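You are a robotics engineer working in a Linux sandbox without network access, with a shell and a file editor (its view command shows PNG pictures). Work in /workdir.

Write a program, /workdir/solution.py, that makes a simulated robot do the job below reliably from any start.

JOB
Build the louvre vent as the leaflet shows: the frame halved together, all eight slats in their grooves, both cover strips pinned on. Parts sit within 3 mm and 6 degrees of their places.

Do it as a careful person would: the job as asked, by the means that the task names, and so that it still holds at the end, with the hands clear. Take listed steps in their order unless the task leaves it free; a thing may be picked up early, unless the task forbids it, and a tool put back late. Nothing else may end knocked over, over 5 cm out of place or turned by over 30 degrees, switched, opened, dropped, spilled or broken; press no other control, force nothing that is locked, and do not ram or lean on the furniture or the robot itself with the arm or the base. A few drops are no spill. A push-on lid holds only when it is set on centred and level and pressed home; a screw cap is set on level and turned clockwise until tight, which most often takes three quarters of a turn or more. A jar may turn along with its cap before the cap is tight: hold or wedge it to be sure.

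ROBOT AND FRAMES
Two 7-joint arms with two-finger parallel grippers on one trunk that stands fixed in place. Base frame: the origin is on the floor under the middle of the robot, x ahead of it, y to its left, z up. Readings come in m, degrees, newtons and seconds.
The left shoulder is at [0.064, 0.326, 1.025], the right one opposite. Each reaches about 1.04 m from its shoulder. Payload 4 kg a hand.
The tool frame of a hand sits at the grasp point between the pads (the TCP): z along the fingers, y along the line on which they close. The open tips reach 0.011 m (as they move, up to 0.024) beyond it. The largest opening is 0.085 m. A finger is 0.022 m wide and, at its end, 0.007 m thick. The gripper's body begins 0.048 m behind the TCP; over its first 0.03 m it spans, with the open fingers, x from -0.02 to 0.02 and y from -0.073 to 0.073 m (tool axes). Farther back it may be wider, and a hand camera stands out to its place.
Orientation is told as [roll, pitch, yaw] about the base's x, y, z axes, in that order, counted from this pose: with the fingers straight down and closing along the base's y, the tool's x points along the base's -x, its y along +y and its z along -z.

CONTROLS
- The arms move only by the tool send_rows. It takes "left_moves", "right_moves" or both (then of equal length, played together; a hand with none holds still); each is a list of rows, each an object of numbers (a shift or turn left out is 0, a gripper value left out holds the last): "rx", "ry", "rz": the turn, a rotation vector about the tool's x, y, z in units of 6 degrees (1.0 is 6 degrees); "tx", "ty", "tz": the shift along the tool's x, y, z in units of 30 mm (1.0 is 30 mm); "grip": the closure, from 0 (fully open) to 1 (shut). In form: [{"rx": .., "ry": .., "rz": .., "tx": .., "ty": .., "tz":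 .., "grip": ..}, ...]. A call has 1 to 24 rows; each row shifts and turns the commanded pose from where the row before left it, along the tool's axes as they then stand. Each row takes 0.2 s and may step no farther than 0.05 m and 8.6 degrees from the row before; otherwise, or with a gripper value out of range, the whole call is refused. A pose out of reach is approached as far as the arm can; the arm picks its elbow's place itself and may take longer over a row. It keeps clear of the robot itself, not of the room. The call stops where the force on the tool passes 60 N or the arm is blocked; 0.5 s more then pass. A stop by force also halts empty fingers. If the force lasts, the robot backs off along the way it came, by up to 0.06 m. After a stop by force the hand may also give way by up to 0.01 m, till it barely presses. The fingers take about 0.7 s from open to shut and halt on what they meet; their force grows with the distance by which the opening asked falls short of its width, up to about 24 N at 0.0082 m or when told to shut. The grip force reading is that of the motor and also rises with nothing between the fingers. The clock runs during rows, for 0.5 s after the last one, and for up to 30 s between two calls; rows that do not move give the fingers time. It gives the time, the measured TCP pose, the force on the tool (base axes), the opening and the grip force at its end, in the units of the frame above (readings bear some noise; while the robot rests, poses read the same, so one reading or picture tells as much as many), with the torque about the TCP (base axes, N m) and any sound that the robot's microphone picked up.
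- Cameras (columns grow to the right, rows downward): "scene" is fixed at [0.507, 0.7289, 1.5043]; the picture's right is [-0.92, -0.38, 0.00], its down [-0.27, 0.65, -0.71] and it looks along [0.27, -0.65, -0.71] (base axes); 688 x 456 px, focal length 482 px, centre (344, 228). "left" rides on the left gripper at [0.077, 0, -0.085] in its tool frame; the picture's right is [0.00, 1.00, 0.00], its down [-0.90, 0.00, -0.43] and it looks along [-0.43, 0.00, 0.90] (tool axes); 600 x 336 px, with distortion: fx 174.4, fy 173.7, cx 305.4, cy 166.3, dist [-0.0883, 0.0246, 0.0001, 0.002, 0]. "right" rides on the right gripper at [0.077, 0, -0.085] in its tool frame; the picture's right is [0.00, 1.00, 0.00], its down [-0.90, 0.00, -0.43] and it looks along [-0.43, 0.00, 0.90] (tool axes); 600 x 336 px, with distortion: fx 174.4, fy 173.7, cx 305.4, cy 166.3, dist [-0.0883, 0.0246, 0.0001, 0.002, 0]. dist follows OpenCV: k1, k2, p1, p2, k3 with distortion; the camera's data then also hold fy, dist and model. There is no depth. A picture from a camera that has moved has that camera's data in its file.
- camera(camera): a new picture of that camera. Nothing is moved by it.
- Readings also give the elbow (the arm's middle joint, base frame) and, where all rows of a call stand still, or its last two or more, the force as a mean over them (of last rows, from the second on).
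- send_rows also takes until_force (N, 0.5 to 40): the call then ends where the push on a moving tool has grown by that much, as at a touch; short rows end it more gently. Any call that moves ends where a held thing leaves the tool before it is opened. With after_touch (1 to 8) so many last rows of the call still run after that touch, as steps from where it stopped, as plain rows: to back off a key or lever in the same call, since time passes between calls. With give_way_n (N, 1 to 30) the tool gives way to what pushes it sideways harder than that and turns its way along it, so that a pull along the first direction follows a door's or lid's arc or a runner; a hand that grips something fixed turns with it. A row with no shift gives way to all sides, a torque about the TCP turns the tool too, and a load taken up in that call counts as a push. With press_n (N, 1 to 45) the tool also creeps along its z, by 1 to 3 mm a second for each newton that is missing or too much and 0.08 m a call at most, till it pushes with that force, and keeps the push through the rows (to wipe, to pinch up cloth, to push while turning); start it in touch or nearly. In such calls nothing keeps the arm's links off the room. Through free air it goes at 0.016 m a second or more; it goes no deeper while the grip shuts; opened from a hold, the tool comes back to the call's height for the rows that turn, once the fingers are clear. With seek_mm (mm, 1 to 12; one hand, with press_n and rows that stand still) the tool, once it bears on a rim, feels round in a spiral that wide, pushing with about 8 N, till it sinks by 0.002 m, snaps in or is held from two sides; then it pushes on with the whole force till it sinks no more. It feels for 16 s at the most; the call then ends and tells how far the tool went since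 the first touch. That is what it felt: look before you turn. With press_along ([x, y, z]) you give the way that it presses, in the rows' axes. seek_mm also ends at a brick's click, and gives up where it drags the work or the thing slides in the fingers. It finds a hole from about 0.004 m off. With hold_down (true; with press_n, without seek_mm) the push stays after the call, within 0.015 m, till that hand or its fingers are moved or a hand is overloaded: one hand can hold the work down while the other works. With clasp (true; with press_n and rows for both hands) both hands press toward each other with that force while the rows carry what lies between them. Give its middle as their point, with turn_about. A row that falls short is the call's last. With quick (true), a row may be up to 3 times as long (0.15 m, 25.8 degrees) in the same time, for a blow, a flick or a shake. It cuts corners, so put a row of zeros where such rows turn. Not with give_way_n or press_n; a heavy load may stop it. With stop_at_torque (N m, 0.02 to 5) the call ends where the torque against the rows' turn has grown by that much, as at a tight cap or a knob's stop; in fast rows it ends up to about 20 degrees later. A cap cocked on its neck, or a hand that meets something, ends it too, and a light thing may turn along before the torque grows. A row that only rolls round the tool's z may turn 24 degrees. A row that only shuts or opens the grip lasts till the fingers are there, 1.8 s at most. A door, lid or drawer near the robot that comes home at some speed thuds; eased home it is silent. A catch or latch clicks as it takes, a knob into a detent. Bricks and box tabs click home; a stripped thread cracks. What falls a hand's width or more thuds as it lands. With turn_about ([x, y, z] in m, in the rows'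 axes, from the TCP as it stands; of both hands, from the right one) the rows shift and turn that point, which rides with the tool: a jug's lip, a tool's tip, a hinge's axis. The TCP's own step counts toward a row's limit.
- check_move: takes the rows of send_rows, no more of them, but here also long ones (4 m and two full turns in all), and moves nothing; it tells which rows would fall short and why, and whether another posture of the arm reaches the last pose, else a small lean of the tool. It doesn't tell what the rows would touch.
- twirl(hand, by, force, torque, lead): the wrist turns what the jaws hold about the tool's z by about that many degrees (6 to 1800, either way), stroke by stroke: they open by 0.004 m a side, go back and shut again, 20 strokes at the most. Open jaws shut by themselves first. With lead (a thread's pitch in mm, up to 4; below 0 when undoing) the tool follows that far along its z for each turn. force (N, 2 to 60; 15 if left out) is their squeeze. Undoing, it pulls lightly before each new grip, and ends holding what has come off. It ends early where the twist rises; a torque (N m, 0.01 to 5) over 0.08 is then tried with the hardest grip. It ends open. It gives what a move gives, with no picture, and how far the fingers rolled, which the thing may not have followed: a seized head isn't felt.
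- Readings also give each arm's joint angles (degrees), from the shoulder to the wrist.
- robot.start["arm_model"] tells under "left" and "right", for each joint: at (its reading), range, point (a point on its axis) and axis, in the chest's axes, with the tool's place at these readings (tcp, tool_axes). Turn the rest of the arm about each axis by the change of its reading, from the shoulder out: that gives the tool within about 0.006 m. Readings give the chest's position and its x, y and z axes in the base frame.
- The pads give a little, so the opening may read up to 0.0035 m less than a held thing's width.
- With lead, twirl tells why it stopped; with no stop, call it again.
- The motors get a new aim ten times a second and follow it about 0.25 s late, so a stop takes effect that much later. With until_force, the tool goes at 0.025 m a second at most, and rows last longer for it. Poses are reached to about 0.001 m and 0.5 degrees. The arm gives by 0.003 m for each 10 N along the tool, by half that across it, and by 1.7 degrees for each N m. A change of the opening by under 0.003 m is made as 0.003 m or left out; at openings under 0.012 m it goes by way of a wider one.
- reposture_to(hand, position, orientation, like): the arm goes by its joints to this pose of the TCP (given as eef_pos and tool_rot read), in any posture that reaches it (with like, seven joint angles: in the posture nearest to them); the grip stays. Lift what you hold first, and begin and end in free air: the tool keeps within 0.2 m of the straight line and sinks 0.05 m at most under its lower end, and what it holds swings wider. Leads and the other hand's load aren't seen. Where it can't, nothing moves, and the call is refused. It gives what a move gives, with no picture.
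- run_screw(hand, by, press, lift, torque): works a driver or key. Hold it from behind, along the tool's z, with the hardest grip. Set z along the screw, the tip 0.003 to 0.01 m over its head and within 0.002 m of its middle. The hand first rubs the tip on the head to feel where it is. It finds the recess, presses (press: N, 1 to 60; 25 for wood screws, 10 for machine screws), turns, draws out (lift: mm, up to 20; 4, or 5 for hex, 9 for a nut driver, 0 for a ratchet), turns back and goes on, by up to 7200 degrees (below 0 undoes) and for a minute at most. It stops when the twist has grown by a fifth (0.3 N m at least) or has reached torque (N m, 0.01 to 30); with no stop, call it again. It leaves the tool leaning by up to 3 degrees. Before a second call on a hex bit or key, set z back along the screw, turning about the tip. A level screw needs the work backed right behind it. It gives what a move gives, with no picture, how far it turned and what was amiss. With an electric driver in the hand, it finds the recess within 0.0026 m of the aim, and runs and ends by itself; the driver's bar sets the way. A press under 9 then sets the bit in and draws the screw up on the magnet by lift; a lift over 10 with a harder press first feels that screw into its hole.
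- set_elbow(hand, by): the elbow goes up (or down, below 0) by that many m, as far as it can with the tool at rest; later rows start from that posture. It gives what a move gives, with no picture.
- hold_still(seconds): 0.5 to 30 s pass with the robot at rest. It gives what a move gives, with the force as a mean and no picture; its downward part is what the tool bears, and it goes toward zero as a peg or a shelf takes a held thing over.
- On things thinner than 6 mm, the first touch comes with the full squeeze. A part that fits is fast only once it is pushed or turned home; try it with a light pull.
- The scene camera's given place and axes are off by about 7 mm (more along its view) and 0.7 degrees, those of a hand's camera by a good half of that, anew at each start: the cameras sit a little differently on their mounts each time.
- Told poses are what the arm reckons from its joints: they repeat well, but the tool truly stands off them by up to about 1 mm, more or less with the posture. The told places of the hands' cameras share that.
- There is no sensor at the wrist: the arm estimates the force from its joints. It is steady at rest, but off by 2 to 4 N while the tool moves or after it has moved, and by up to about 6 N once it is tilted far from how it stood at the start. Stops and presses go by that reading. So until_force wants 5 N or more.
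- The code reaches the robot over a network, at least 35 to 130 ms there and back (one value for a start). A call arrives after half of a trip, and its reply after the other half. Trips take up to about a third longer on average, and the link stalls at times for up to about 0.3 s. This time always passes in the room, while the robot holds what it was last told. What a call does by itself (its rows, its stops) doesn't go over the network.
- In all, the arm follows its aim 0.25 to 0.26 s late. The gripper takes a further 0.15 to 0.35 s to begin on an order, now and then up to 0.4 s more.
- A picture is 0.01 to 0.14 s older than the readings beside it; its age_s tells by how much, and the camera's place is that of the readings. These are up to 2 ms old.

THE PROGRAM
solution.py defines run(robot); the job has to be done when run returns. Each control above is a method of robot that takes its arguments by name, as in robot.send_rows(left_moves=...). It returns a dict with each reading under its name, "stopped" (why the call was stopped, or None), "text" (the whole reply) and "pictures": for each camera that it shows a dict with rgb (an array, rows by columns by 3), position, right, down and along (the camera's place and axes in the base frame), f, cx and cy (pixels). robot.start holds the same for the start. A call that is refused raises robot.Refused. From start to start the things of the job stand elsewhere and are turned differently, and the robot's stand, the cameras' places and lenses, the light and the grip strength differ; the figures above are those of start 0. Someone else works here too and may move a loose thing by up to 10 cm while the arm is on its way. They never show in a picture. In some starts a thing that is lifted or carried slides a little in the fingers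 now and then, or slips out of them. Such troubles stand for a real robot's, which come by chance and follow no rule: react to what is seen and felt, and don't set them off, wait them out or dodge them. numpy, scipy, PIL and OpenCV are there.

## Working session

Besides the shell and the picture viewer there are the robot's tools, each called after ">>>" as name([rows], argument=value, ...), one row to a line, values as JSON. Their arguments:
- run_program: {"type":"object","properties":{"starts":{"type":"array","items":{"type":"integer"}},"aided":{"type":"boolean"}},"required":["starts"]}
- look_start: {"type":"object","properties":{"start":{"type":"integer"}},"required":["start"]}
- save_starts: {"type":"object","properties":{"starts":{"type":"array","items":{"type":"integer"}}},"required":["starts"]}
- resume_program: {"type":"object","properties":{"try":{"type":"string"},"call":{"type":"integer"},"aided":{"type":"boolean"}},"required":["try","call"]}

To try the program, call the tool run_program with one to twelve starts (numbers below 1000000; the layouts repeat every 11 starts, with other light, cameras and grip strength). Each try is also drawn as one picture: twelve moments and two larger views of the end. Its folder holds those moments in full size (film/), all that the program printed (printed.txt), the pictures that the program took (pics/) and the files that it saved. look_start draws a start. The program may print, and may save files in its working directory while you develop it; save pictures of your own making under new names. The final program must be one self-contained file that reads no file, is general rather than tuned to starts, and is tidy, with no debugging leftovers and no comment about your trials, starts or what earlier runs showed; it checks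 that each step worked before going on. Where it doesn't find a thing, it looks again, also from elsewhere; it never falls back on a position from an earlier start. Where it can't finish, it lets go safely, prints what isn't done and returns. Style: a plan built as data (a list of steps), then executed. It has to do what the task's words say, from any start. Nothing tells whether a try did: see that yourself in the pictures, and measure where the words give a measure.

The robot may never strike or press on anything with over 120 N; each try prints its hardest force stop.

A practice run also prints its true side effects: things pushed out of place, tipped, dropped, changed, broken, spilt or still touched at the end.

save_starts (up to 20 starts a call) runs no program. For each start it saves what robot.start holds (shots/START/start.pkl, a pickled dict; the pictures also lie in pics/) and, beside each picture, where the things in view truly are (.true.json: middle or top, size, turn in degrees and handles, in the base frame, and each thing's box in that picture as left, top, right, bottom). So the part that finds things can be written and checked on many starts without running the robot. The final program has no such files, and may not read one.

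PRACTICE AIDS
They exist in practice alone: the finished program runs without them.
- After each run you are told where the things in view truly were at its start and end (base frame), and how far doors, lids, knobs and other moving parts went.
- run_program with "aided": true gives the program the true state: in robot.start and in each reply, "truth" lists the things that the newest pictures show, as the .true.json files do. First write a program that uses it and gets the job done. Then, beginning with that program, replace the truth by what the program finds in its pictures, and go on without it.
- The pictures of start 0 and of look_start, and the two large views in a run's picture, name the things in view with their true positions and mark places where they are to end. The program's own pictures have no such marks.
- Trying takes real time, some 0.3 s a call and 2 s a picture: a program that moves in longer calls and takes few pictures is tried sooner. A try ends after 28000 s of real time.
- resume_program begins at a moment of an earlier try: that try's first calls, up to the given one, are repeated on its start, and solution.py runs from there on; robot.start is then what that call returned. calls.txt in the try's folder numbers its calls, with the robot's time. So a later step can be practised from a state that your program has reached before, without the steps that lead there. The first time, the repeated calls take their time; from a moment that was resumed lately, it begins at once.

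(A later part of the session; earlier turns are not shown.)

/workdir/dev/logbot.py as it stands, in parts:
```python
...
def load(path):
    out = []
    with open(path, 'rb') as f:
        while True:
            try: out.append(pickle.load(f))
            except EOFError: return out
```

```bash
cd /workdir; cat runs/003*/printed.txt | cut -c1-260
```

```text
go [ 0.62 -0.1   0.87] [0, 0, 0] [0.62, -0.1005, 0.8707] [0.0, 0.0, 0.0] [-1.2, 0.5, -1.6] 0.0852 0.0 [10.9, 51.3, -25.0, 63.6, 20.6, 69.1, 145.1] None 2.7 []
   still [0.62, -0.1005, 0.8707] [0.0, 0.0, 0.0] [-1.0, 0.6, -1.7] 0.0852 0.1 [10.9, 51.3, -25.0, 63.6, 20.6, 69.2, 145.1] None 3.8 []
      cam [ 0.0765  0.0008 -0.0839] [-0.0019  1.      0.0017] [-0.4302 -0.0024  0.9028]
{'tx': 0.0} [0.62, -0.1005, 0.8707] [0.0, 0.0, 0.0] [-1.1, 0.6, -1.6] 0.0852 0.0 [10.9, 51.3, -25.0, 63.6, 20.6, 69.2, 145.1] None 5.3 []
{'tx': 0.0} [0.62, -0.1005, 0.8707] [0.0, 0.0, 0.0] [-1.3, 0.7, -1.6] 0.0852 0.2 [10.9, 51.3, -25.0, 63.6, 20.6, 69.2, 145.1] None 6.1 []
{'tx': 0.0} [0.62, -0.1005, 0.8707] [0.0, 0.0, 0.0] [-1.1, 0.4, -1.6] 0.0852 0.2 [10.9, 51.3, -25.0, 63.6, 20.6, 69.2, 145.1] None 6.8 []
go [ 0.62 -0.1   0.87] [0, 0, 0] [0.62, -0.0991, 0.8695] [0.0, 0.0, 0.0] [-1.5, 0.4, -1.3] 0.0852 0.2 [11.1, 51.5, -24.9, 63.5, 20.7, 69.1, 145.1] None 7.6 []
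go [ 0.62 -0.1   0.87] [0, 0, 0] [0.6206, -0.1, 0.8692] [0.0, 0.0, 0.0] [-1.6, 0.4, -1.2] 0.0852 0.1 [11.0, 51.5, -25.0, 63.5, 20.7, 69.1, 145.1] None 8.3 []
go [ 0.62 -0.1   0.87] [0, 0, 0] [0.6197, -0.1006, 0.8706] [0.0, 0.0, 0.0] [-1.3, 1.0, -1.7] 0.0852 0.1 [10.9, 51.2, -25.0, 63.8, 20.7, 69.1, 145.1] None 9.1 []
{'ty': 0.006666666666666667} [0.6197, -0.1006, 0.8704] [0.0, 0.0, 0.0] [-1.3, 0.9, -1.6] 0.0852 0.0 [10.9, 51.3, -25.0, 63.7, 20.7, 69.1, 145.1] None 9.8 []
{'ty': 0.006666666666666667} [0.6197, -0.1006, 0.8704] [0.0, 0.0, 0.0] [-1.4, 0.9, -1.6] 0.0852 0.1 [10.9, 51.3, -25.0, 63.7, 20.7, 69.1, 145.1] None 10.6 []
{'ty': 0.006666666666666667} [0.6197, -0.1005, 0.8704] [0.0, 0.0, 0.0] [-1.3, 0.9, -1.7] 0.0852 0.1 [10.9, 51.3, -25.0, 63.7, 20.7, 69.1, 145.1] None 11.3 []
{'ty': 0.006666666666666667} [0.6197, -0.1006, 0.8704] [0.0, 0.0, 0.0] [-1.1, 0.7, -1.6] 0.0852 0.1 [10.9, 51.3, -25.0, 63.7, 20.7, 69.1, 145.1] None 12.1 []
{'ty': 0.006666666666666667} [0.6194, -0.0994, 0.8704] [0.0, 0.0, 0.0] [-0.9, 0.6, -1.2] 0.0852 0.1 [11.0, 51.3, -25.0, 63.7, 20.7, 69.1, 145.0] None 12.8 []
{'ty': 0.006666666666666667} [0.6194, -0.0995, 0.8705] [0.0, 0.0, 0.0] [-1.1, 0.7, -1.2] 0.0852 0.1 [11.0, 51.3, -25.0, 63.7, 20.6, 69.1, 145.0] None 13.6 []
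{'ty': 0.006666666666666667} [0.6194, -0.0995, 0.8705] [0.0, 0.0, 0.0] [-1.0, 0.8, -1.1] 0.0852 0.1 [11.0, 51.3, -25.0, 63.7, 20.7, 69.1, 145.0] None 14.3 []
{'ty': 0.006666666666666667} [0.6204, -0.099, 0.8705] [0.0, 0.0, 0.0] [-1.1, 0.8, -1.4] 0.0852 0.1 [11.1, 51.4, -25.0, 63.4, 20.7, 69.2, 145.1] None 15.1 []
{'ty': -0.006666666666666667} [0.6203, -0.0991, 0.8704] [0.0, 0.0, 0.0] [-1.1, 0.7, -1.4] 0.0852 0.1 [11.1, 51.4, -25.0, 63.4, 20.7, 69.2, 145.1] None 15.8 []
{'ty': -0.006666666666666667} [0.6203, -0.0991, 0.8705] [0.0, 0.0, 0.0] [-1.0, 0.9, -1.2] 0.0852 0.1 [11.1, 51.4, -25.0, 63.4, 20.7, 69.2, 145.1] None 16.6 []
{'ty': -0.006666666666666667} [0.6203, -0.0991, 0.8705] [0.0, 0.0, 0.0] [-1.2, 0.8, -1.3] 0.0852 0.1 [11.1, 51.4, -25.0, 63.4, 20.7, 69.2, 145.1] None 17.3 []
{'ty': -0.006666666666666667} [0.6195, -0.0995, 0.8706] [0.0, 0.0, 0.0] [-0.7, 1.1, -1.2] 0.0852 0.1 [11.0, 51.3, -25.0, 63.8, 20.7, 69.1, 145.0] None 18.1 []
{'ty': -0.006666666666666667} [0.6196, -0.0994, 0.8707] [0.0, 0.0, 0.0] [-0.8, 1.1, -1.2] 0.0852 0.0 [11.0, 51.3, -25.0, 63.7, 20.7, 69.1, 145.0] None 18.8 []
{'ty': -0.006666666666666667} [0.6197, -0.1004, 0.8707] [0.0, 0.0, 0.0] [-1.0, 1.2, -1.2] 0.0852 0.1 [10.9, 51.3, -25.0, 63.7, 20.7, 69.1, 145.1] None 19.6 []
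{'ty': -0.006666666666666667} [0.6197, -0.1003, 0.8707] [0.0, 0.0, 0.0] [-1.1, 1.3, -1.1] 0.0852 0.0 [10.9, 51.3, -25.0, 63.7, 20.7, 69.1, 145.1] None 20.3 []
{'ty': -0.006666666666666667} [0.6197, -0.1003, 0.8707] [0.0, 0.0, 0.0] [-1.1, 1.3, -1.2] 0.0852 0.1 [10.9, 51.3, -25.0, 63.7, 20.7, 69.1, 145.1] None 21.1 []
{'tx': 0.016666666666666666} [0.6197, -0.1003, 0.8707] [0.0, 0.0, 0.0] [-1.0, 1.3, -1.3] 0.0852 0.0 [10.9, 51.3, -25.0, 63.7, 20.7, 69.1, 145.1] None 21.8 []
{'tx': 0.016666666666666666} [0.6188, -0.101, 0.8706] [0.0, 0.0, 0.0] [-1.4, 1.2, -0.8] 0.0852 0.1 [10.9, 51.1, -25.0, 64.0, 20.7, 68.9, 145.1] None 22.5 []
{'tx': 0.016666666666666666} [0.6189, -0.1009, 0.8707] [0.0, 0.0, 0.0] [-1.5, 1.1, -0.8] 0.0852 0.1 [10.9, 51.1, -25.0, 64.0, 20.7, 69.0, 145.1] None 23.3 []
{'tx': 0.016666666666666666} [0.6173, -0.1, 0.8704] [0.0, 0.0, 0.0] [-1.0, 0.8, -0.9] 0.0852 0.1 [10.9, 51.0, -25.0, 64.3, 20.7, 68.8, 144.9] None 24.0 []
{'tx': 0.016666666666666666} [0.6174, -0.1001, 0.8705] [0.0, 0.0, 0.0] [-1.0, 0.8, -1.0] 0.0852 0.1 [10.9, 51.0, -25.0, 64.3, 20.7, 68.8, 144.9] None 24.8 []
{'tx': -0.016666666666666666} [0.6173, -0.1001, 0.8704] [0.0, 0.0, 0.0] [-1.0, 0.9, -1.0] 0.0852 0.0 [10.9, 51.0, -25.0, 64.3, 20.6, 68.8, 144.9] None 25.5 []
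{'tx': -0.016666666666666666} [0.6187, -0.101, 0.8708] [0.0, 0.0, -0.1] [-1.0, 0.8, -1.1] 0.0852 0.1 [10.9, 51.1, -25.0, 64.0, 20.7, 69.0, 145.0] None 26.3 []
{'tx': -0.016666666666666666} [0.6182, -0.1005, 0.871] [0.0, 0.0, 0.0] [-1.3, 1.1, -1.3] 0.0852 0.0 [10.9, 51.1, -25.0, 64.1, 20.7, 69.0, 145.0] None 27.0 []
{'tx': -0.016666666666666666} [0.6198, -0.1011, 0.8713] [0.0, 0.0, 0.0] [-1.7, 1.5, -1.1] 0.0852 0.0 [10.9, 51.2, -25.0, 63.8, 20.7, 69.1, 145.1] None 27.8 []
{'tx': -0.016666666666666666} [0.6196, -0.101, 0.8711] [0.0, 0.0, 0.0] [-1.7, 1.6, -1.3] 0.0852 0.1 [10.9, 51.2, -25.0, 63.8, 20.7, 69.1, 145.1] None 28.5 []
{'rz': 0.016666666666666666} [0.6196, -0.101, 0.8712] [0.0, 0.0, 0.0] [-1.8, 1.7, -1.2] 0.0852 0.1 [10.9, 51.2, -25.0, 63.8, 20.7, 69.1, 145.1] None 29.3 []
{'rz': 0.016666666666666666} [0.6196, -0.101, 0.8712] [0.0, 0.0, 0.0] [-1.7, 1.6, -1.3] 0.0852 0.1 [10.9, 51.2, -25.0, 63.8, 20.7, 69.1, 145.1] None 30.0 []
{'rz': 0.016666666666666666} [0.6196, -0.101, 0.8711] [0.0, 0.0, 0.0] [-1.8, 1.6, -1.2] 0.0852 0.0 [10.9, 51.2, -25.0, 63.8, 20.7, 69.1, 145.1] None 30.8 []
{'rz': 0.016666666666666666} [0.6196, -0.1009, 0.8711] [0.0, 0.0, -0.5] [-2.0, 1.4, -0.8] 0.0852 0.0 [10.9, 51.2, -24.9, 63.8, 20.6, 69.1, 144.7] None 31.5 []
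{'rz': 0.016666666666666666} [0.6196, -0.101, 0.8712] [0.0, 0.0, -0.5] [-1.9, 1.4, -0.9] 0.0852 0.0 [10.9, 51.2, -24.9, 63.8, 20.6, 69.1, 144.7] None 32.3 []
{'rz': -0.016666666666666666} [0.6196, -0.101, 0.8712] [0.0, 0.0, -0.5] [-1.9, 1.4, -0.9] 0.0852 0.0 [10.9, 51.2, -24.9, 63.8, 20.6, 69.1, 144.7] None 33.0 []
{'rz': -0.016666666666666666} [0.6196, -0.101, 0.8712] [0.0, 0.0, -0.5] [-2.0, 1.4, -0.8] 0.0852 0.0 [10.9, 51.2, -24.9, 63.8, 20.6, 69.1, 144.7] None 33.8 []
{'rz': -0.016666666666666666} [0.6197, -0.1011, 0.8713] [0.0, 0.0, 0.0] [-1.3, 1.4, -0.7] 0.0852 0.1 [10.9, 51.2, -25.0, 63.8, 20.7, 69.1, 145.1] None 34.5 []
{'rz': -0.016666666666666666} [0.6196, -0.101, 0.8711] [0.0, 0.0, 0.0] [-1.3, 1.5, -0.8] 0.0852 0.2 [10.9, 51.2, -25.0, 63.8, 20.7, 69.1, 145.1] None 35.3 []
{'rz': -0.016666666666666666} [0.6196, -0.101, 0.8712] [0.0, 0.0, 0.0] [-1.3, 1.6, -0.8] 0.0852 0.2 [10.9, 51.2, -25.0, 63.8, 20.7, 69.1, 145.1] None 36.0 []
{'grip': 0.25} [0.6196, -0.101, 0.8712] [0.0, 0.0, 0.0] [-1.5, 1.6, -0.8] 0.064 0.1 [10.9, 51.2, -25.0, 63.8, 20.7, 69.1, 145.1] None 37.2 []
{'grip': 0.5} [0.6196, -0.101, 0.8712] [0.0, 0.0, 0.0] [-1.4, 1.6, -0.8] 0.042 0.0 [10.9, 51.2, -25.0, 63.8, 20.7, 69.1, 145.1] None 38.3 []
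{'grip': 0.6} [0.6196, -0.101, 0.8712] [0.0, 0.0, 0.0] [-1.4, 1.7, -0.9] 0.034 0.0 [10.9, 51.2, -25.0, 63.8, 20.7, 69.1, 145.1] None 39.3 []
{'grip': 0.7} [0.6196, -0.101, 0.8712] [0.0, 0.0, 0.0] [-1.4, 1.6, -0.9] 0.0252 0.1 [10.9, 51.2, -25.0, 63.8, 20.7, 69.1, 145.1] None 40.4 []
{'grip': 0.8} [0.6196, -0.101, 0.8712] [0.0, 0.0, 0.0] [-1.3, 1.7, -0.7] 0.0173 0.0 [10.9, 51.2, -25.0, 63.8, 20.7, 69.1, 145.1] None 41.6 []
{'grip': 0.85} [0.6196, -0.101, 0.8712] [0.0, 0.0, 0.0] [-1.4, 1.6, -0.7] 0.0132 0.1 [10.9, 51.2, -25.0, 63.8, 20.7, 69.1, 145.1] None 42.5 []
{'grip': 0.9} [0.6196, -0.101, 0.8712] [0.0, 0.0, 0.0] [-1.5, 1.6, -0.8] 0.0084 0.0 [10.9, 51.2, -25.0, 63.8, 20.7, 69.1, 145.1] None 43.7 []
{'grip': 1.0} [0.6196, -0.101, 0.8712] [0.0, 0.0, 0.0] [-1.4, 1.6, -0.7] 0.0 17.9 [10.9, 51.2, -25.0, 63.8, 20.7, 69.1, 145.1] None 44.8 []
{'grip': 0.8} [0.6196, -0.101, 0.8712] [0.0, 0.0, 0.0] [-1.4, 1.6, -0.7] 0.0168 0.0 [10.9, 51.2, -25.0, 63.8, 20.7, 69.1, 145.1] None 46.0 []
{'grip': 0.0} [0.6196, -0.101, 0.8712] [0.0, 0.0, 0.0] [-1.3, 1.7, -0.7] 0.0848 0.0 [10.9, 51.2, -25.0, 63.8, 20.7, 69.1, 145.1] None 47.5 []
go [ 0.62 -0.1   0.84] [0, 0, 45] [0.6202, -0.0997, 0.84] [0.1, 0.1, 44.9] [-1.8, 1.6, -0.6] 0.0848 0.1 [0.6, 61.5, -53.3, 64.7, 47.0, 74.4, 175.4] None 49.4 []
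   still [0.6202, -0.0999, 0.8398] [0.0, 0.2, 44.9] [-1.8, 1.5, -0.8] 0.0848 0.0 [0.7, 61.4, -53.1, 64.7, 46.9, 74.4, 175.4] None 50.4 []
      cam [ 0.0759  0.0004 -0.0839] [-0.0014  1.0001  0.0006] [-0.4298 -0.0012  0.9029]
go [ 0.62 -0.1   0.84] [0, 0, 90] [0.6201, -0.1, 0.84] [-0.1, -0.1, 57.1] [-0.7, 1.6, 0.0] 0.0848 0.0 [-3.8, 83.7, -100.4, 65.0, 88.7, 102.0, 175.1] None 51.9 ['right hand out of reach, approached as far as the arm can: row 2 (row 2: joint 7 at its end (1 is a
   still [0.6202, -0.1, 0.8394] [-0.2, 0.0, 57.1] [-0.6, 1.7, 0.4] 0.0848 0.1 [-3.7, 83.6, -100.2, 64.9, 88.7, 102.0, 175.2] None 52.9 []
      cam [ 0.0759  0.     -0.0842] [-0.0017  1.      0.0004] [-0.4284 -0.0011  0.9035]
go [ 0.62 -0.1   0.84] [0, 0, -45] [0.6204, -0.0996, 0.84] [0.0, 0.1, -45.2] [-0.3, 1.0, -0.3] 0.0848 0.0 [-4.3, 79.9, -93.0, 64.6, 82.0, 97.0, 73.8] None 56.1 []
   still [0.6203, -0.0996, 0.8398] [0.0, 0.2, -45.0] [-0.4, 1.2, -0.3] 0.0848 0.1 [-4.3, 79.9, -93.0, 64.6, 82.0, 97.0, 74.0] None 57.2 []
      cam [ 0.0772  0.0005 -0.0839] [-0.0006  1.      0.0016] [-0.4316 -0.0018  0.902 ]
go [ 0.62 -0.1   0.84] [0, 0, -90] [0.6197, -0.1003, 0.8399] [-0.2, 0.1, -89.9] [-1.3, 1.0, -0.9] 0.0848 0.0 [-4.4, 79.0, -91.3, 64.6, 80.3, 95.9, 29.3] None 59.0 []
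   still [0.6196, -0.1003, 0.8396] [-0.3, 0.1, -89.8] [-1.2, 1.0, -0.9] 0.0848 0.0 [-4.4, 79.0, -91.2, 64.6, 80.3, 95.9, 29.4] None 60.1 []
      cam [ 0.0776  0.0005 -0.084 ] [-0.0021  1.     -0.0007] [-0.4324 -0.0002  0.9017]
go [ 0.66 -0.03  0.84] [0, 0, -90] [0.66, -0.0299, 0.84] [0.2, -0.2, -90.0] [-1.0, 0.0, -1.1] 0.0848 0.0 [9.2, 79.7, -88.9, 42.8, 82.5, 96.8, 37.7] None 61.3 []
   still [0.6599, -0.0303, 0.8403] [0.4, -0.1, -90.0] [-1.3, 0.1, -0.5] 0.0848 0.1 [8.9, 79.7, -89.0, 43.3, 82.6, 96.6, 37.5] None 62.3 []
      cam [ 0.078   0.0008 -0.0839] [-0.0007  1.     -0.0002] [-0.432   0.      0.9019]
go [0.62 0.05 0.84] [0, 0, -90] [0.6206, 0.0494, 0.8392] [0.3, -0.2, -90.2] [-0.5, -0.1, -1.2] 0.0848 0.1 [17.7, 79.8, -88.3, 40.5, 82.5, 96.7, 31.4] None 63.5 []
   still [0.6202, 0.0501, 0.8398] [0.3, 0.0, -90.1] [-1.3, 0.2, -0.9] 0.0848 0.1 [17.6, 79.8, -88.4, 40.6, 82.4, 96.6, 31.4] None 64.6 []
      cam [ 0.0775  0.0002 -0.0839] [0. 1. 0.] [-0.4323 -0.0001  0.9017]
go [0.62 0.05 0.84] [25, 0, -90] [0.6208, 0.0501, 0.8404] [24.7, -0.1, -90.2] [-0.5, 0.3, -2.3] 0.0848 0.1 [11.3, 75.5, -81.7, 74.2, 98.4, 84.2, 3.8] None 66.0 []
   still [0.6209, 0.0505, 0.8403] [24.7, 0.1, -90.2] [-0.8, -0.1, -2.6] 0.0848 0.1 [11.2, 75.5, -81.8, 74.3, 98.5, 84.1, 3.8] None 67.0 []
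      cam [ 0.0774  0.0001 -0.084 ] [-0.0004  1.     -0.    ] [-0.4328 -0.0002  0.9014]
go [ 0.62 -0.25  0.84] [0, 0, 0] [0.6198, -0.2497, 0.84] [-0.1, 0.3, 0.3] [-0.7, 1.9, -1.2] 0.0848 0.1 [-22.7, 78.7, -92.6, 75.0, 79.5, 95.6, 127.3] None 70.0 []
   still [0.6201, -0.25, 0.8404] [-0.3, 0.1, 0.2] [-0.6, 1.9, -1.3] 0.0848 0.0 [-22.7, 78.6, -92.5, 75.1, 79.6, 95.6, 127.0] None 71.1 []
      cam [ 0.0761  0.0007 -0.0841] [-0.0019  1.      0.0016] [-0.43   -0.0022  0.9029]
go [ 0.58 -0.25  0.82] [0, -30, 0] [0.5801, -0.2503, 0.8203] [0.3, -30.3, -0.3] [-0.2, 1.1, -0.7] 0.0848 0.1 [-32.9, 77.9, -88.7, 118.6, 110.5, 81.4, 90.5] None 72.5 []
   still [0.5804, -0.25, 0.8203] [0.2, -30.1, -0.3] [-0.2, 0.9, -0.7] 0.0848 0.1 [-32.8, 77.9, -88.7, 118.4, 110.2, 81.5, 90.8] None 73.5 []
      cam [ 0.0767  0.0006 -0.084 ] [0.     1.     0.0021] [-0.4304 -0.0018  0.9026]
go [ 0.7  -0.05  0.8 ] [0, -35, 0] [0.6992, -0.0492, 0.7986] [-0.4, -34.6, 0.1] [-1.7, -0.2, -1.2] 0.0848 0.0 [-2.1, 82.7, -82.4, 84.1, 116.7, 79.7, 93.7] None 75.3 []
   still [0.6992, -0.0498, 0.7991] [-0.2, -34.7, 0.1] [-1.4, -0.1, -1.4] 0.0848 0.0 [-2.4, 82.7, -82.4, 84.5, 116.9, 79.5, 93.5] None 76.4 []
      cam [ 0.0769  0.0009 -0.0833] [-0.0004  1.      0.0018] [-0.4309 -0.0018  0.9024]
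go [ 0.7  -0.2   0.85] [0, 0, 0] [0.7005, -0.2003, 0.8502] [0.2, 0.0, 0.1] [-0.4, 1.7, -1.1] 0.0848 0.0 [-8.7, 79.7, -92.5, 48.7, 83.7, 98.5, 139.3] None 78.2 []
   still [0.7005, -0.2001, 0.8503] [0.0, -0.1, 0.0] [-0.7, 1.9, -1.0] 0.0848 0.1 [-8.6, 79.7, -92.4, 48.8, 83.8, 98.5, 139.2] None 79.2 []
      cam [ 0.0763  0.0004 -0.0839] [-0.0005  1.      0.0011] [-0.4304 -0.0012  0.9027]
{'grip': 1.0} [0.7005, -0.2001, 0.8502] [0.0, -0.1, 0.0] [-0.6, 2.1, -0.9] 0.0 15.2 [-8.6, 79.7, -92.4, 48.8, 83.8, 98.5, 139.2] None 81.0 []
   still [0.7005, -0.2001, 0.8502] [0.0, -0.1, 0.0] [-0.4, 2.0, -1.0] 0.0 15.0 [-8.6, 79.7, -92.4, 48.8, 83.8, 98.5, 139.2] None 82.1 []
      cam [ 0.0763  0.0004 -0.084 ] [-0.0005  1.      0.0011] [-0.4304 -0.0012  0.9027]
go [ 0.5 -0.3  1. ] [0, 0, 0] [0.4994, -0.301, 0.998] [0.1, -0.3, 0.0] [-0.5, 1.1, -0.8] 0.0 15.0 [-38.7, 57.6, -99.7, 89.3, 57.6, 98.3, 124.2] None 84.1 []
go [0.62 0.1  0.84] [0, 0, 0] [0.6199, 0.1003, 0.8405] [0.0, 0.0, 0.0] [0.5, -0.9, -0.3] 0.0852 0.1 [173.0, -69.9, 105.1, 68.0, 65.7, 84.4, 123.0] None 87.0 []
   still [0.6199, 0.1003, 0.8405] [0.0, 0.0, 0.0] [0.5, -0.9, -0.3] 0.0852 0.2 [173.0, -69.9, 105.1, 67.9, 65.7, 84.4, 123.0] None 88.0 []
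      cam [ 0.0762  0.0001 -0.085 ] [-0.0013  1.      0.0019] [-0.4301 -0.0023  0.9028]
go [0.62 0.1  0.84] [0, 0, 45] [0.6197, 0.0992, 0.8398] [0.3, 0.0, 45.0] [0.3, -0.2, 1.3] 0.0852 0.0 [174.3, -66.9, 111.7, 67.5, 59.9, 80.8, 80.3] None 90.6 []
   still [0.6198, 0.0993, 0.8399] [0.2, 0.1, 45.0] [0.3, -0.2, 1.4] 0.0852 0.1 [174.2, -66.9, 111.7, 67.5, 59.9, 80.8, 80.3] None 91.6 []
      cam [ 0.0763 -0.0003 -0.0848] [-0.0019  1.0001  0.0011] [-0.4304 -0.0018  0.9027]
go [0.62 0.1  0.84] [0, 0, 90] [0.6197, 0.1001, 0.8387] [-0.4, -0.1, 89.8] [0.4, 0.7, -0.6] 0.0852 0.1 [175.5, -63.2, 119.4, 68.5, 53.6, 75.8, 37.9] None 93.6 []
   still [0.6198, 0.1002, 0.839] [-0.4, -0.1, 89.7] [0.4, 0.7, -0.4] 0.0852 0.0 [175.5, -63.2, 119.4, 68.5, 53.6, 75.8, 38.0] None 94.6 []
      cam [ 0.0767 -0.0006 -0.0851] [-0.0008  1.     -0.0008] [-0.4284  0.0004  0.9036]
go [0.62 0.1  0.84] [0, 0, -45] [0.6196, 0.1001, 0.8407] [-0.2, -0.3, -44.7] [1.0, 0.7, -0.7] 0.0852 0.1 [172.2, -72.7, 99.5, 68.3, 70.3, 87.6, 166.0] None 98.6 []
   still [0.6197, 0.1, 0.8408] [-0.2, -0.3, -44.5] [1.0, 0.6, -0.6] 0.0852 0.1 [172.2, -72.7, 99.5, 68.3, 70.3, 87.5, 165.8] None 99.7 []
      cam [ 0.0765  0.0004 -0.0852] [-0.0011  1.      0.0007] [-0.4313 -0.0012  0.9023]
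go [0.62 0.1  0.84] [0, 0, -90] [0.62, 0.1009, 0.8408] [-0.2, -0.1, -57.0] [0.5, -0.7, -0.3] 0.0852 0.1 [172.8, -83.3, 80.0, 68.0, 87.3, 101.6, 175.4] None 100.8 ['left hand out of reach, approached as far as the arm can: row 2 (row 2: joint 7 at its end (1 is
   still [0.6198, 0.1008, 0.8405] [-0.1, 0.0, -56.9] [0.7, -0.5, -0.5] 0.0852 0.1 [172.8, -83.2, 80.2, 68.0, 87.2, 101.6, 175.3] None 101.9 []
      cam [ 0.0765  0.0006 -0.0852] [-0.0019  1.      0.0014] [-0.4318 -0.002   0.902 ]
go [0.62 0.3  0.84] [0, 0, -90] [0.6203, 0.1018, 0.841] [-0.2, -0.1, -57.0] [1.0, -0.5, -0.7] 0.0852 0.0 [173.2, -85.0, 76.8, 67.9, 90.1, 104.0, 175.3] None 102.7 ['left hand out of reach, approached as far as the arm can: row 1 (row 1: joint 1, 7 at its end (
   still [0.6204, 0.1021, 0.841] [-0.1, 0.0, -56.9] [1.0, -0.4, -0.7] 0.0852 0.1 [173.2, -85.0, 76.8, 67.9, 90.1, 104.0, 175.3] None 103.7 []
      cam [ 0.0766  0.0006 -0.0846] [-0.0018  1.      0.0015] [-0.4322 -0.0022  0.9018]
go [0.7 0.2 0.8] [0, -30, -90] [0.6204, 0.1021, 0.841] [-0.1, 0.0, -56.9] [0.9, -0.5, -0.8] 0.0852 0.1 [173.2, -85.0, 76.8, 67.9, 90.1, 104.0, 175.3] None 104.5 ['left hand out of reach, approached as far as the arm can: row 1 (row 1: joint 1, 7 at its end (1 
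   still [0.6204, 0.1021, 0.841] [-0.1, 0.0, -56.9] [1.1, -0.6, -0.7] 0.0852 0.1 [173.2, -85.0, 76.8, 67.9, 90.1, 104.0, 175.3] None 105.6 []
      cam [ 0.0766  0.0006 -0.0846] [-0.0019  1.      0.0016] [-0.4321 -0.0022  0.9018]
go [0.7  0.25 0.84] [0, 0, -90] [0.6204, 0.1021, 0.841] [-0.1, 0.0, -56.9] [1.0, -0.4, -0.7] 0.0852 0.0 [173.2, -85.0, 76.8, 67.9, 90.1, 104.0, 175.3] None 106.4 ['left hand out of reach, approached as far as the arm can: row 1 (row 1: joint 1, 7 at its end (1
   still [0.6204, 0.1021, 0.841] [-0.1, 0.0, -56.9] [1.0, -0.4, -0.8] 0.0852 0.0 [173.2, -85.0, 76.8, 67.9, 90.1, 104.0, 175.3] None 107.5 []
      cam [ 0.0766  0.0006 -0.0846] [-0.0019  1.      0.0016] [-0.4322 -0.0022  0.9018]
go [0.6  0.3  0.84] [0, 0, 0] [0.5997, 0.3008, 0.8394] [-0.4, 0.2, 0.0] [1.2, -0.8, -1.0] 0.0852 0.1 [146.6, -80.8, 82.7, 84.5, 81.0, 97.9, 127.7] None 109.7 []
   still [0.5999, 0.3003, 0.8392] [-0.3, 0.3, -0.2] [1.0, -1.3, -1.0] 0.0852 0.0 [146.7, -80.8, 82.7, 84.4, 81.0, 97.9, 127.8] None 110.7 []
      cam [ 0.0766 -0.     -0.085 ] [-0.0002  1.      0.0024] [-0.4308 -0.0023  0.9024]
go [0.66 0.35 0.82] [0, -40, 0] [0.66, 0.3503, 0.8202] [0.2, -40.0, 0.0] [0.3, 0.3, 0.2] 0.0852 0.0 [130.8, -88.1, 87.9, 117.1, 125.1, 77.0, 107.9] None 112.5 []
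   still [0.66, 0.3496, 0.8201] [0.3, -40.0, 0.0] [0.6, 0.4, 0.2] 0.0852 0.0 [131.0, -88.1, 87.9, 117.0, 125.1, 77.2, 107.8] None 113.6 []
      cam [ 0.0763  0.0002 -0.0846] [-0.0002  1.      0.0022] [-0.4298 -0.002   0.9029]
go [0.66 0.26 0.82] [0, -40, 0] [0.6601, 0.2602, 0.8203] [0.1, -40.0, 0.0] [1.2, 1.0, -0.1] 0.0852 0.0 [143.8, -87.9, 88.0, 115.9, 126.7, 84.2, 98.5] None 114.8 []
   still [0.6597, 0.2605, 0.8202] [-0.1, -40.0, -0.1] [1.1, 1.2, 0.1] 0.0852 0.1 [143.6, -88.0, 87.9, 116.0, 126.7, 84.1, 98.6] None 115.8 []
      cam [ 0.076  -0.     -0.0847] [0.0009 1.     0.0008] [-0.4298 -0.0003  0.9029]
go [0.7  0.05 0.8 ] [0, -35, 0] [0.7008, 0.0498, 0.7996] [0.0, -35.4, 0.1] [-0.4, 0.7, 0.3] 0.0852 0.1 [174.2, -88.5, 89.5, 88.1, 123.6, 86.1, 96.6] None 118.4 []
   still [0.7008, 0.0498, 0.7997] [0.0, -35.4, 0.1] [-0.4, 0.6, 0.4] 0.0852 0.0 [174.2, -88.4, 89.5, 88.1, 123.6, 86.1, 96.6] None 119.4 []
      cam [ 0.0764  0.0002 -0.0846] [-0.0001  1.      0.0019] [-0.4306 -0.0018  0.9026]
```

```bash
cd /workdir; P=runs/002_start0/pics; python3 -c "
import cv2,numpy as np
def c(f,x0,x1,y0,y1,s):
    im=cv2.imread('$P/'+f)[::-1,::-1][y0:y1,x0:x1]
    im=(255*(im/255.)**0.7).astype(np.uint8)
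    return cv2.resize(im,None,fx=s,fy=s,interpolation=cv2.INTER_CUBIC)
a=c('014_right.png',170,370,85,160,8); b=c('058_left.png',230,430,165,240,8); d=c('060_left.png',130,530,230,336,4); e=c('054_left.png',205,405,100,185,8)
cv2.imwrite('v/a.png',np.vstack([a,b,d,e]))
"
```

```text
(no output)
```

View /workdir/v/a.png

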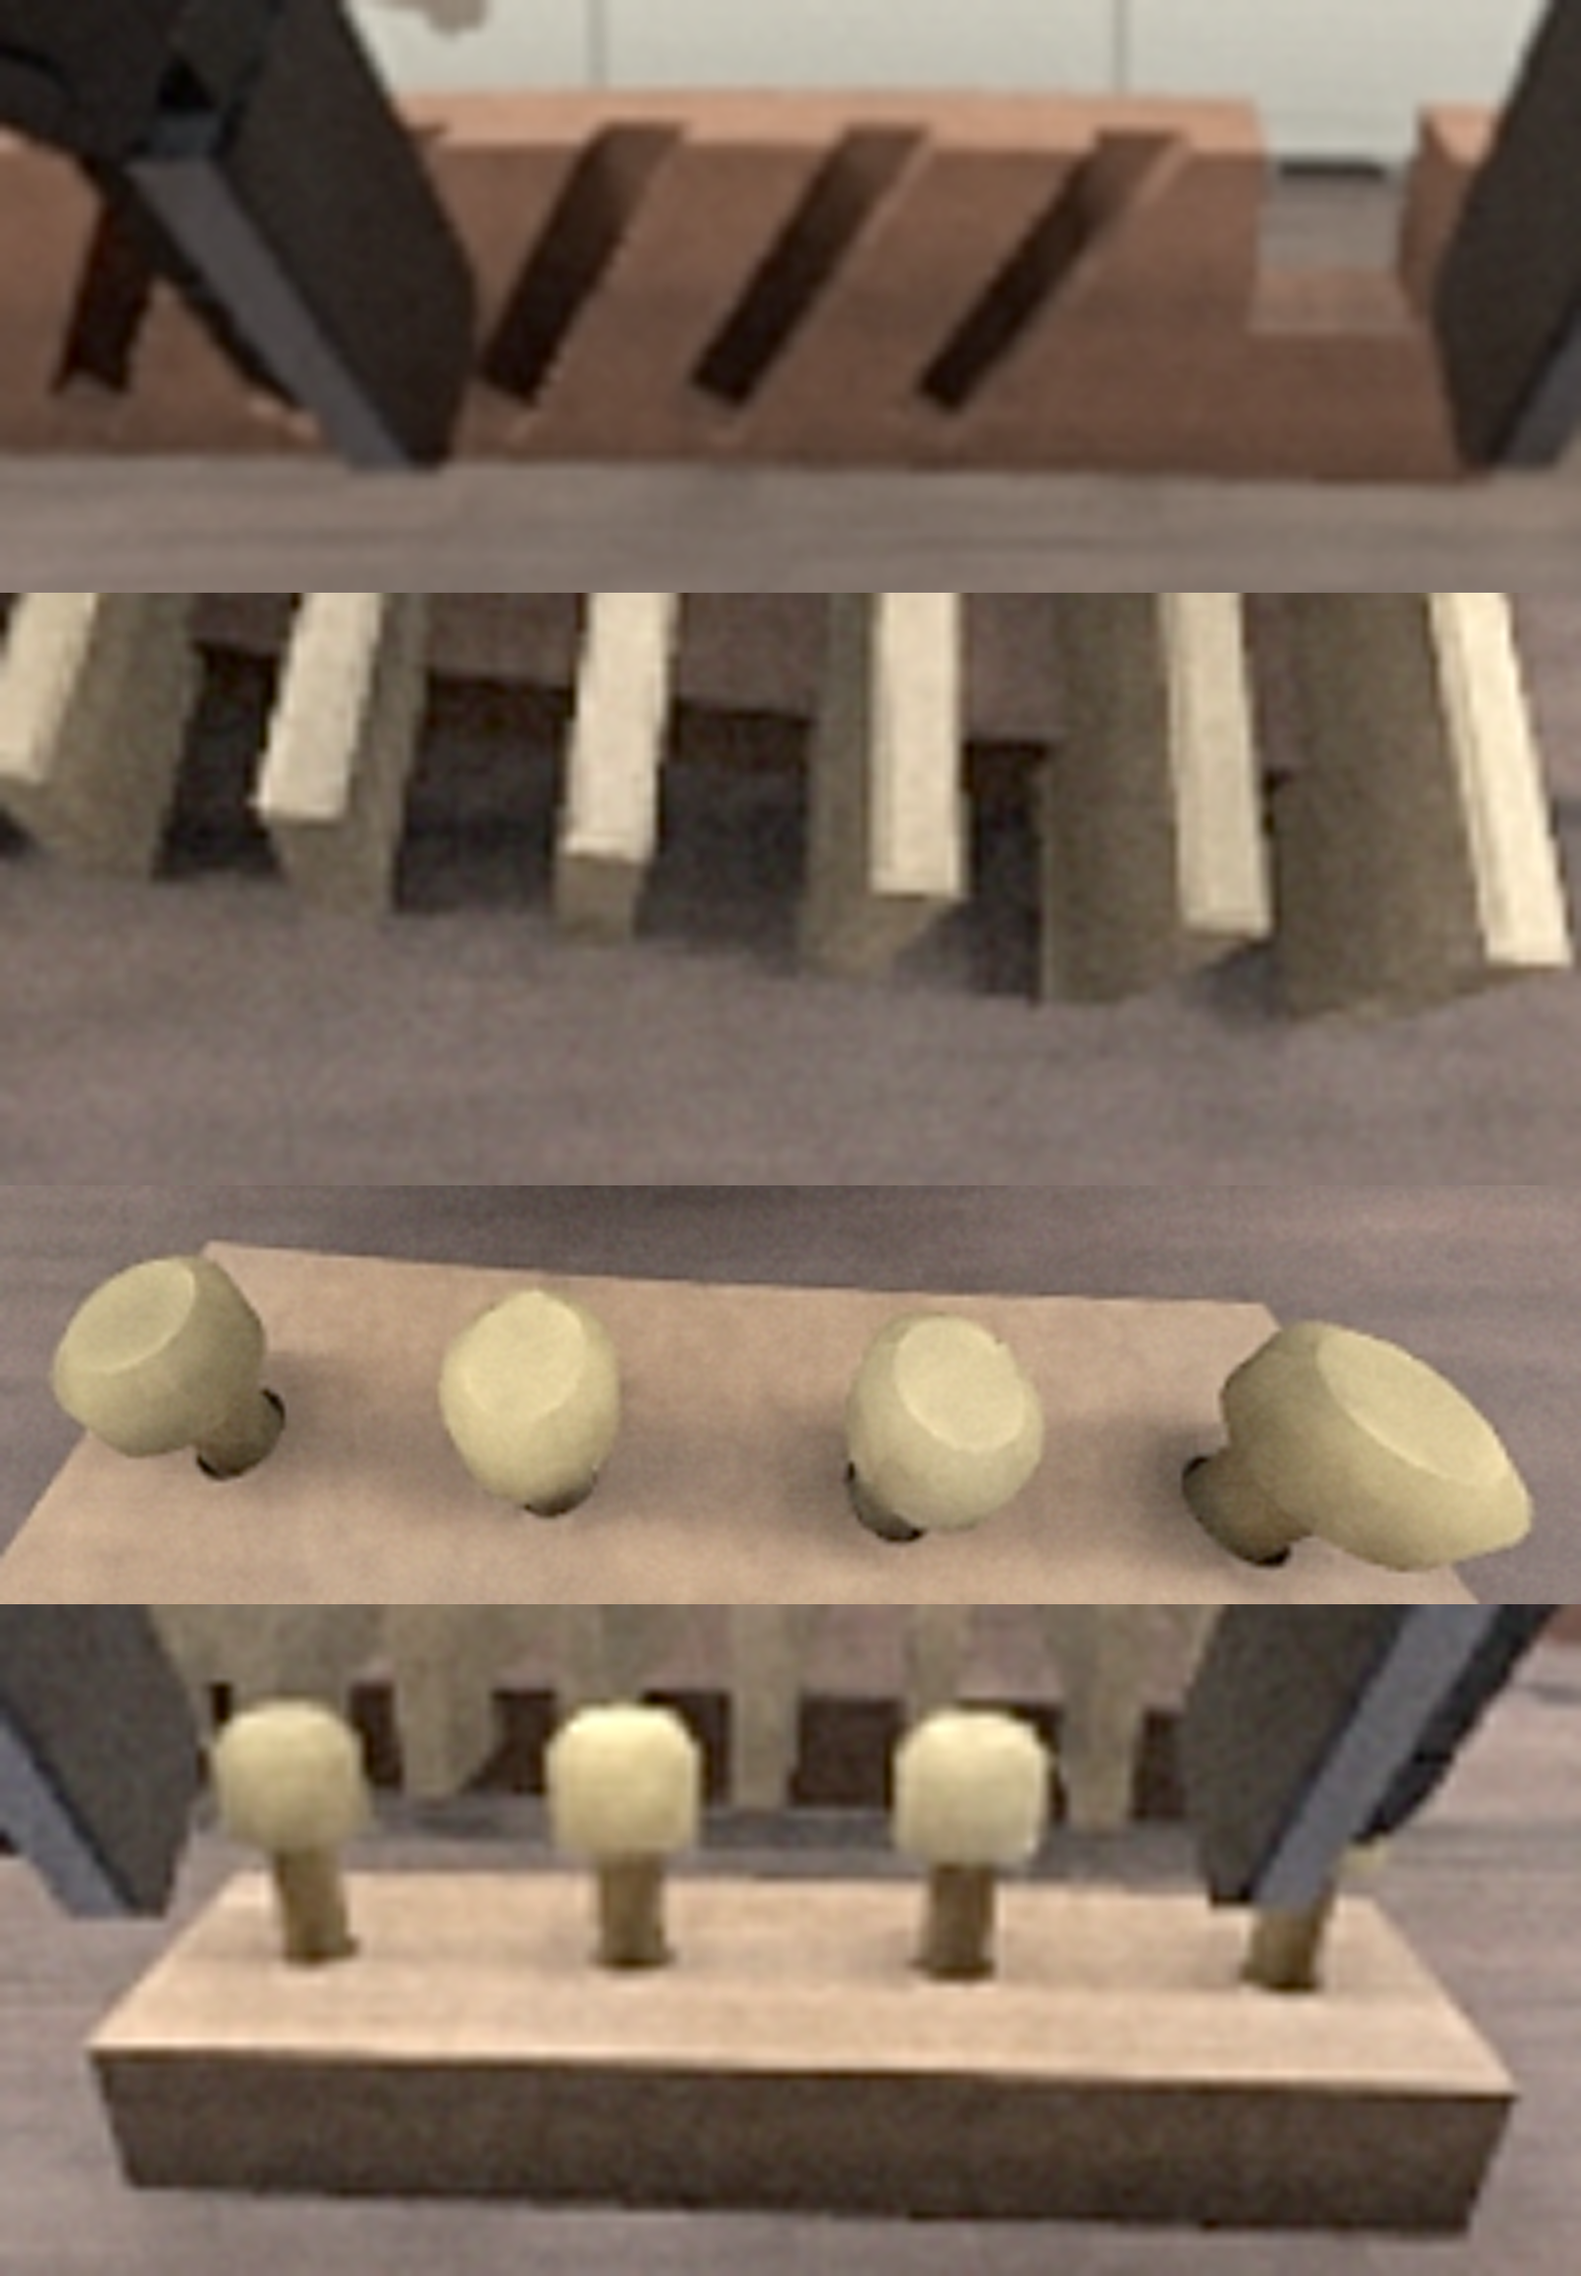

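```bash
cd /workdir; cat > dev/meas.py <<'EOF'
import sys,json,glob,pickle,numpy as np,cv2
from scipy.spatial.transform import Rotation as Rot
from scipy.optimize import least_squares
from scipy.ndimage import map_coordinates
np.set_printoptions(precision=3,suppress=True,linewidth=200)
def T_(R=np.eye(3),p=(0,0,0)):
    T=np.eye(4);T[:3,:3]=R;T[:3,3]=p;return T
def X_(v): return T_(Rot.from_rotvec(v[3:]).as_matrix(),v[:3])
def proj(P):
    z=np.maximum(P[:,2],1e-4);x=P[:,0]/z;y=P[:,1]/z;r=x*x+y*y
    k=1-0.0883*r+0.0246*r*r;p1,p2=0.0001,0.002
    return np.c_[174.4*(x*k+2*p1*x*y+p2*(r+2*x*x))+305.4,173.7*(y*k+p1*(r+2*y*y)+2*p2*x*y)+166.3]
def views(run):
    out=[]
    for f in sorted(glob.glob(run+'/pics/*.png')):
        if 'scene' in f or '000_' in f: continue
        j=json.load(open(f[:-4]+'.json'));R=np.array([j['right'],j['down'],j['along']]).T
        u,s,vt=np.linalg.svd(R)
        out.append(dict(name=f,hand='left' if 'left' in f else 'right',T=T_(u@vt,j['position']),im=cv2.imread(f)[:,:,::-1].astype(np.float32)))
    return out
def rect(v,Tc,To,z,xr,yr,s):
    xs=np.arange(*xr,s);ys=np.arange(*yr,s);Y,X=np.meshgrid(ys[::-1],xs[::-1])
    P=np.stack([X,Y,X*0+z,X*0+1],-1).reshape(-1,4)@(np.linalg.inv(Tc)@To).T
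    uv=proj(P[:,:3]).reshape(*X.shape,2).astype(np.float32)
    return cv2.remap(v['im'],uv[...,0],uv[...,1],cv2.INTER_CUBIC)
EOF
cat > dev/m1.py <<'EOF'
from meas import *
V=views('/workdir/runs/002_start0')+views('/workdir/runs/003_start0')
print([v['name'].split('/')[-3][:3]+v['name'].split('/')[-1] for v in V])
g=lambda n:[v for v in V if n in v['name']][0]
near=T_(Rot.from_euler('z',-4,degrees=True).as_matrix(),(0.565,0.029,0.784))
end=T_(Rot.from_euler('z',90,degrees=True).as_matrix(),(0.721,-0.297,0.784))
st=T_(Rot.from_euler('z',88,degrees=True).as_matrix(),(0.755,-0.345,0.752))
ims=[rect(g(n),g(n)['T'],T,0,(-.025,.025),(-.18,.18),0.0002) for n,T in [('033_right',near),('036_right',near),('038_right',near),('045_right',end),('045_right',st)]]
im=np.clip(np.vstack(ims),0,255).astype(np.uint8)[:,:,::-1].copy()
for x in range(0,1800,50): cv2.line(im,(x,0),(x,15 if x%100 else 30),(255,255,255),1)
cv2.imwrite('/workdir/v/a.png',im)
EOF
cd dev; python3 m1.py
```

```text
['002002_right.png', '002005_right.png', '002007_right.png', '002009_right.png', '002011_right.png', '002014_right.png', '002016_right.png', '002018_right.png', '002021_right.png', '002023_right.png', '002026_right.png', '002029_right.png', '002031_right.png', '002033_right.png', '002036_right.png', '002038_right.png', '002040_right.png', '002043_right.png', '002045_right.png', '002047_right.png', '002050_left.png', '002052_left.png', '002054_left.png', '002058_left.png', '002060_left.png', '003003_right.png', '003067_right.png', '003070_right.png', '003074_right.png', '003077_right.png', '003081_right.png', '003084_right.png', '003088_right.png', '003091_right.png', '003095_right.png', '003098_right.png', '003102_right.png', '003105_right.png', '003110_left.png', '003114_left.png', '003117_left.png',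 '003121_left.png', '003124_left.png', '003127_left.png', '003131_left.png', '003134_left.png', '003138_left.png', '003141_left.png', '003144_left.png', '003148_left.png']
```

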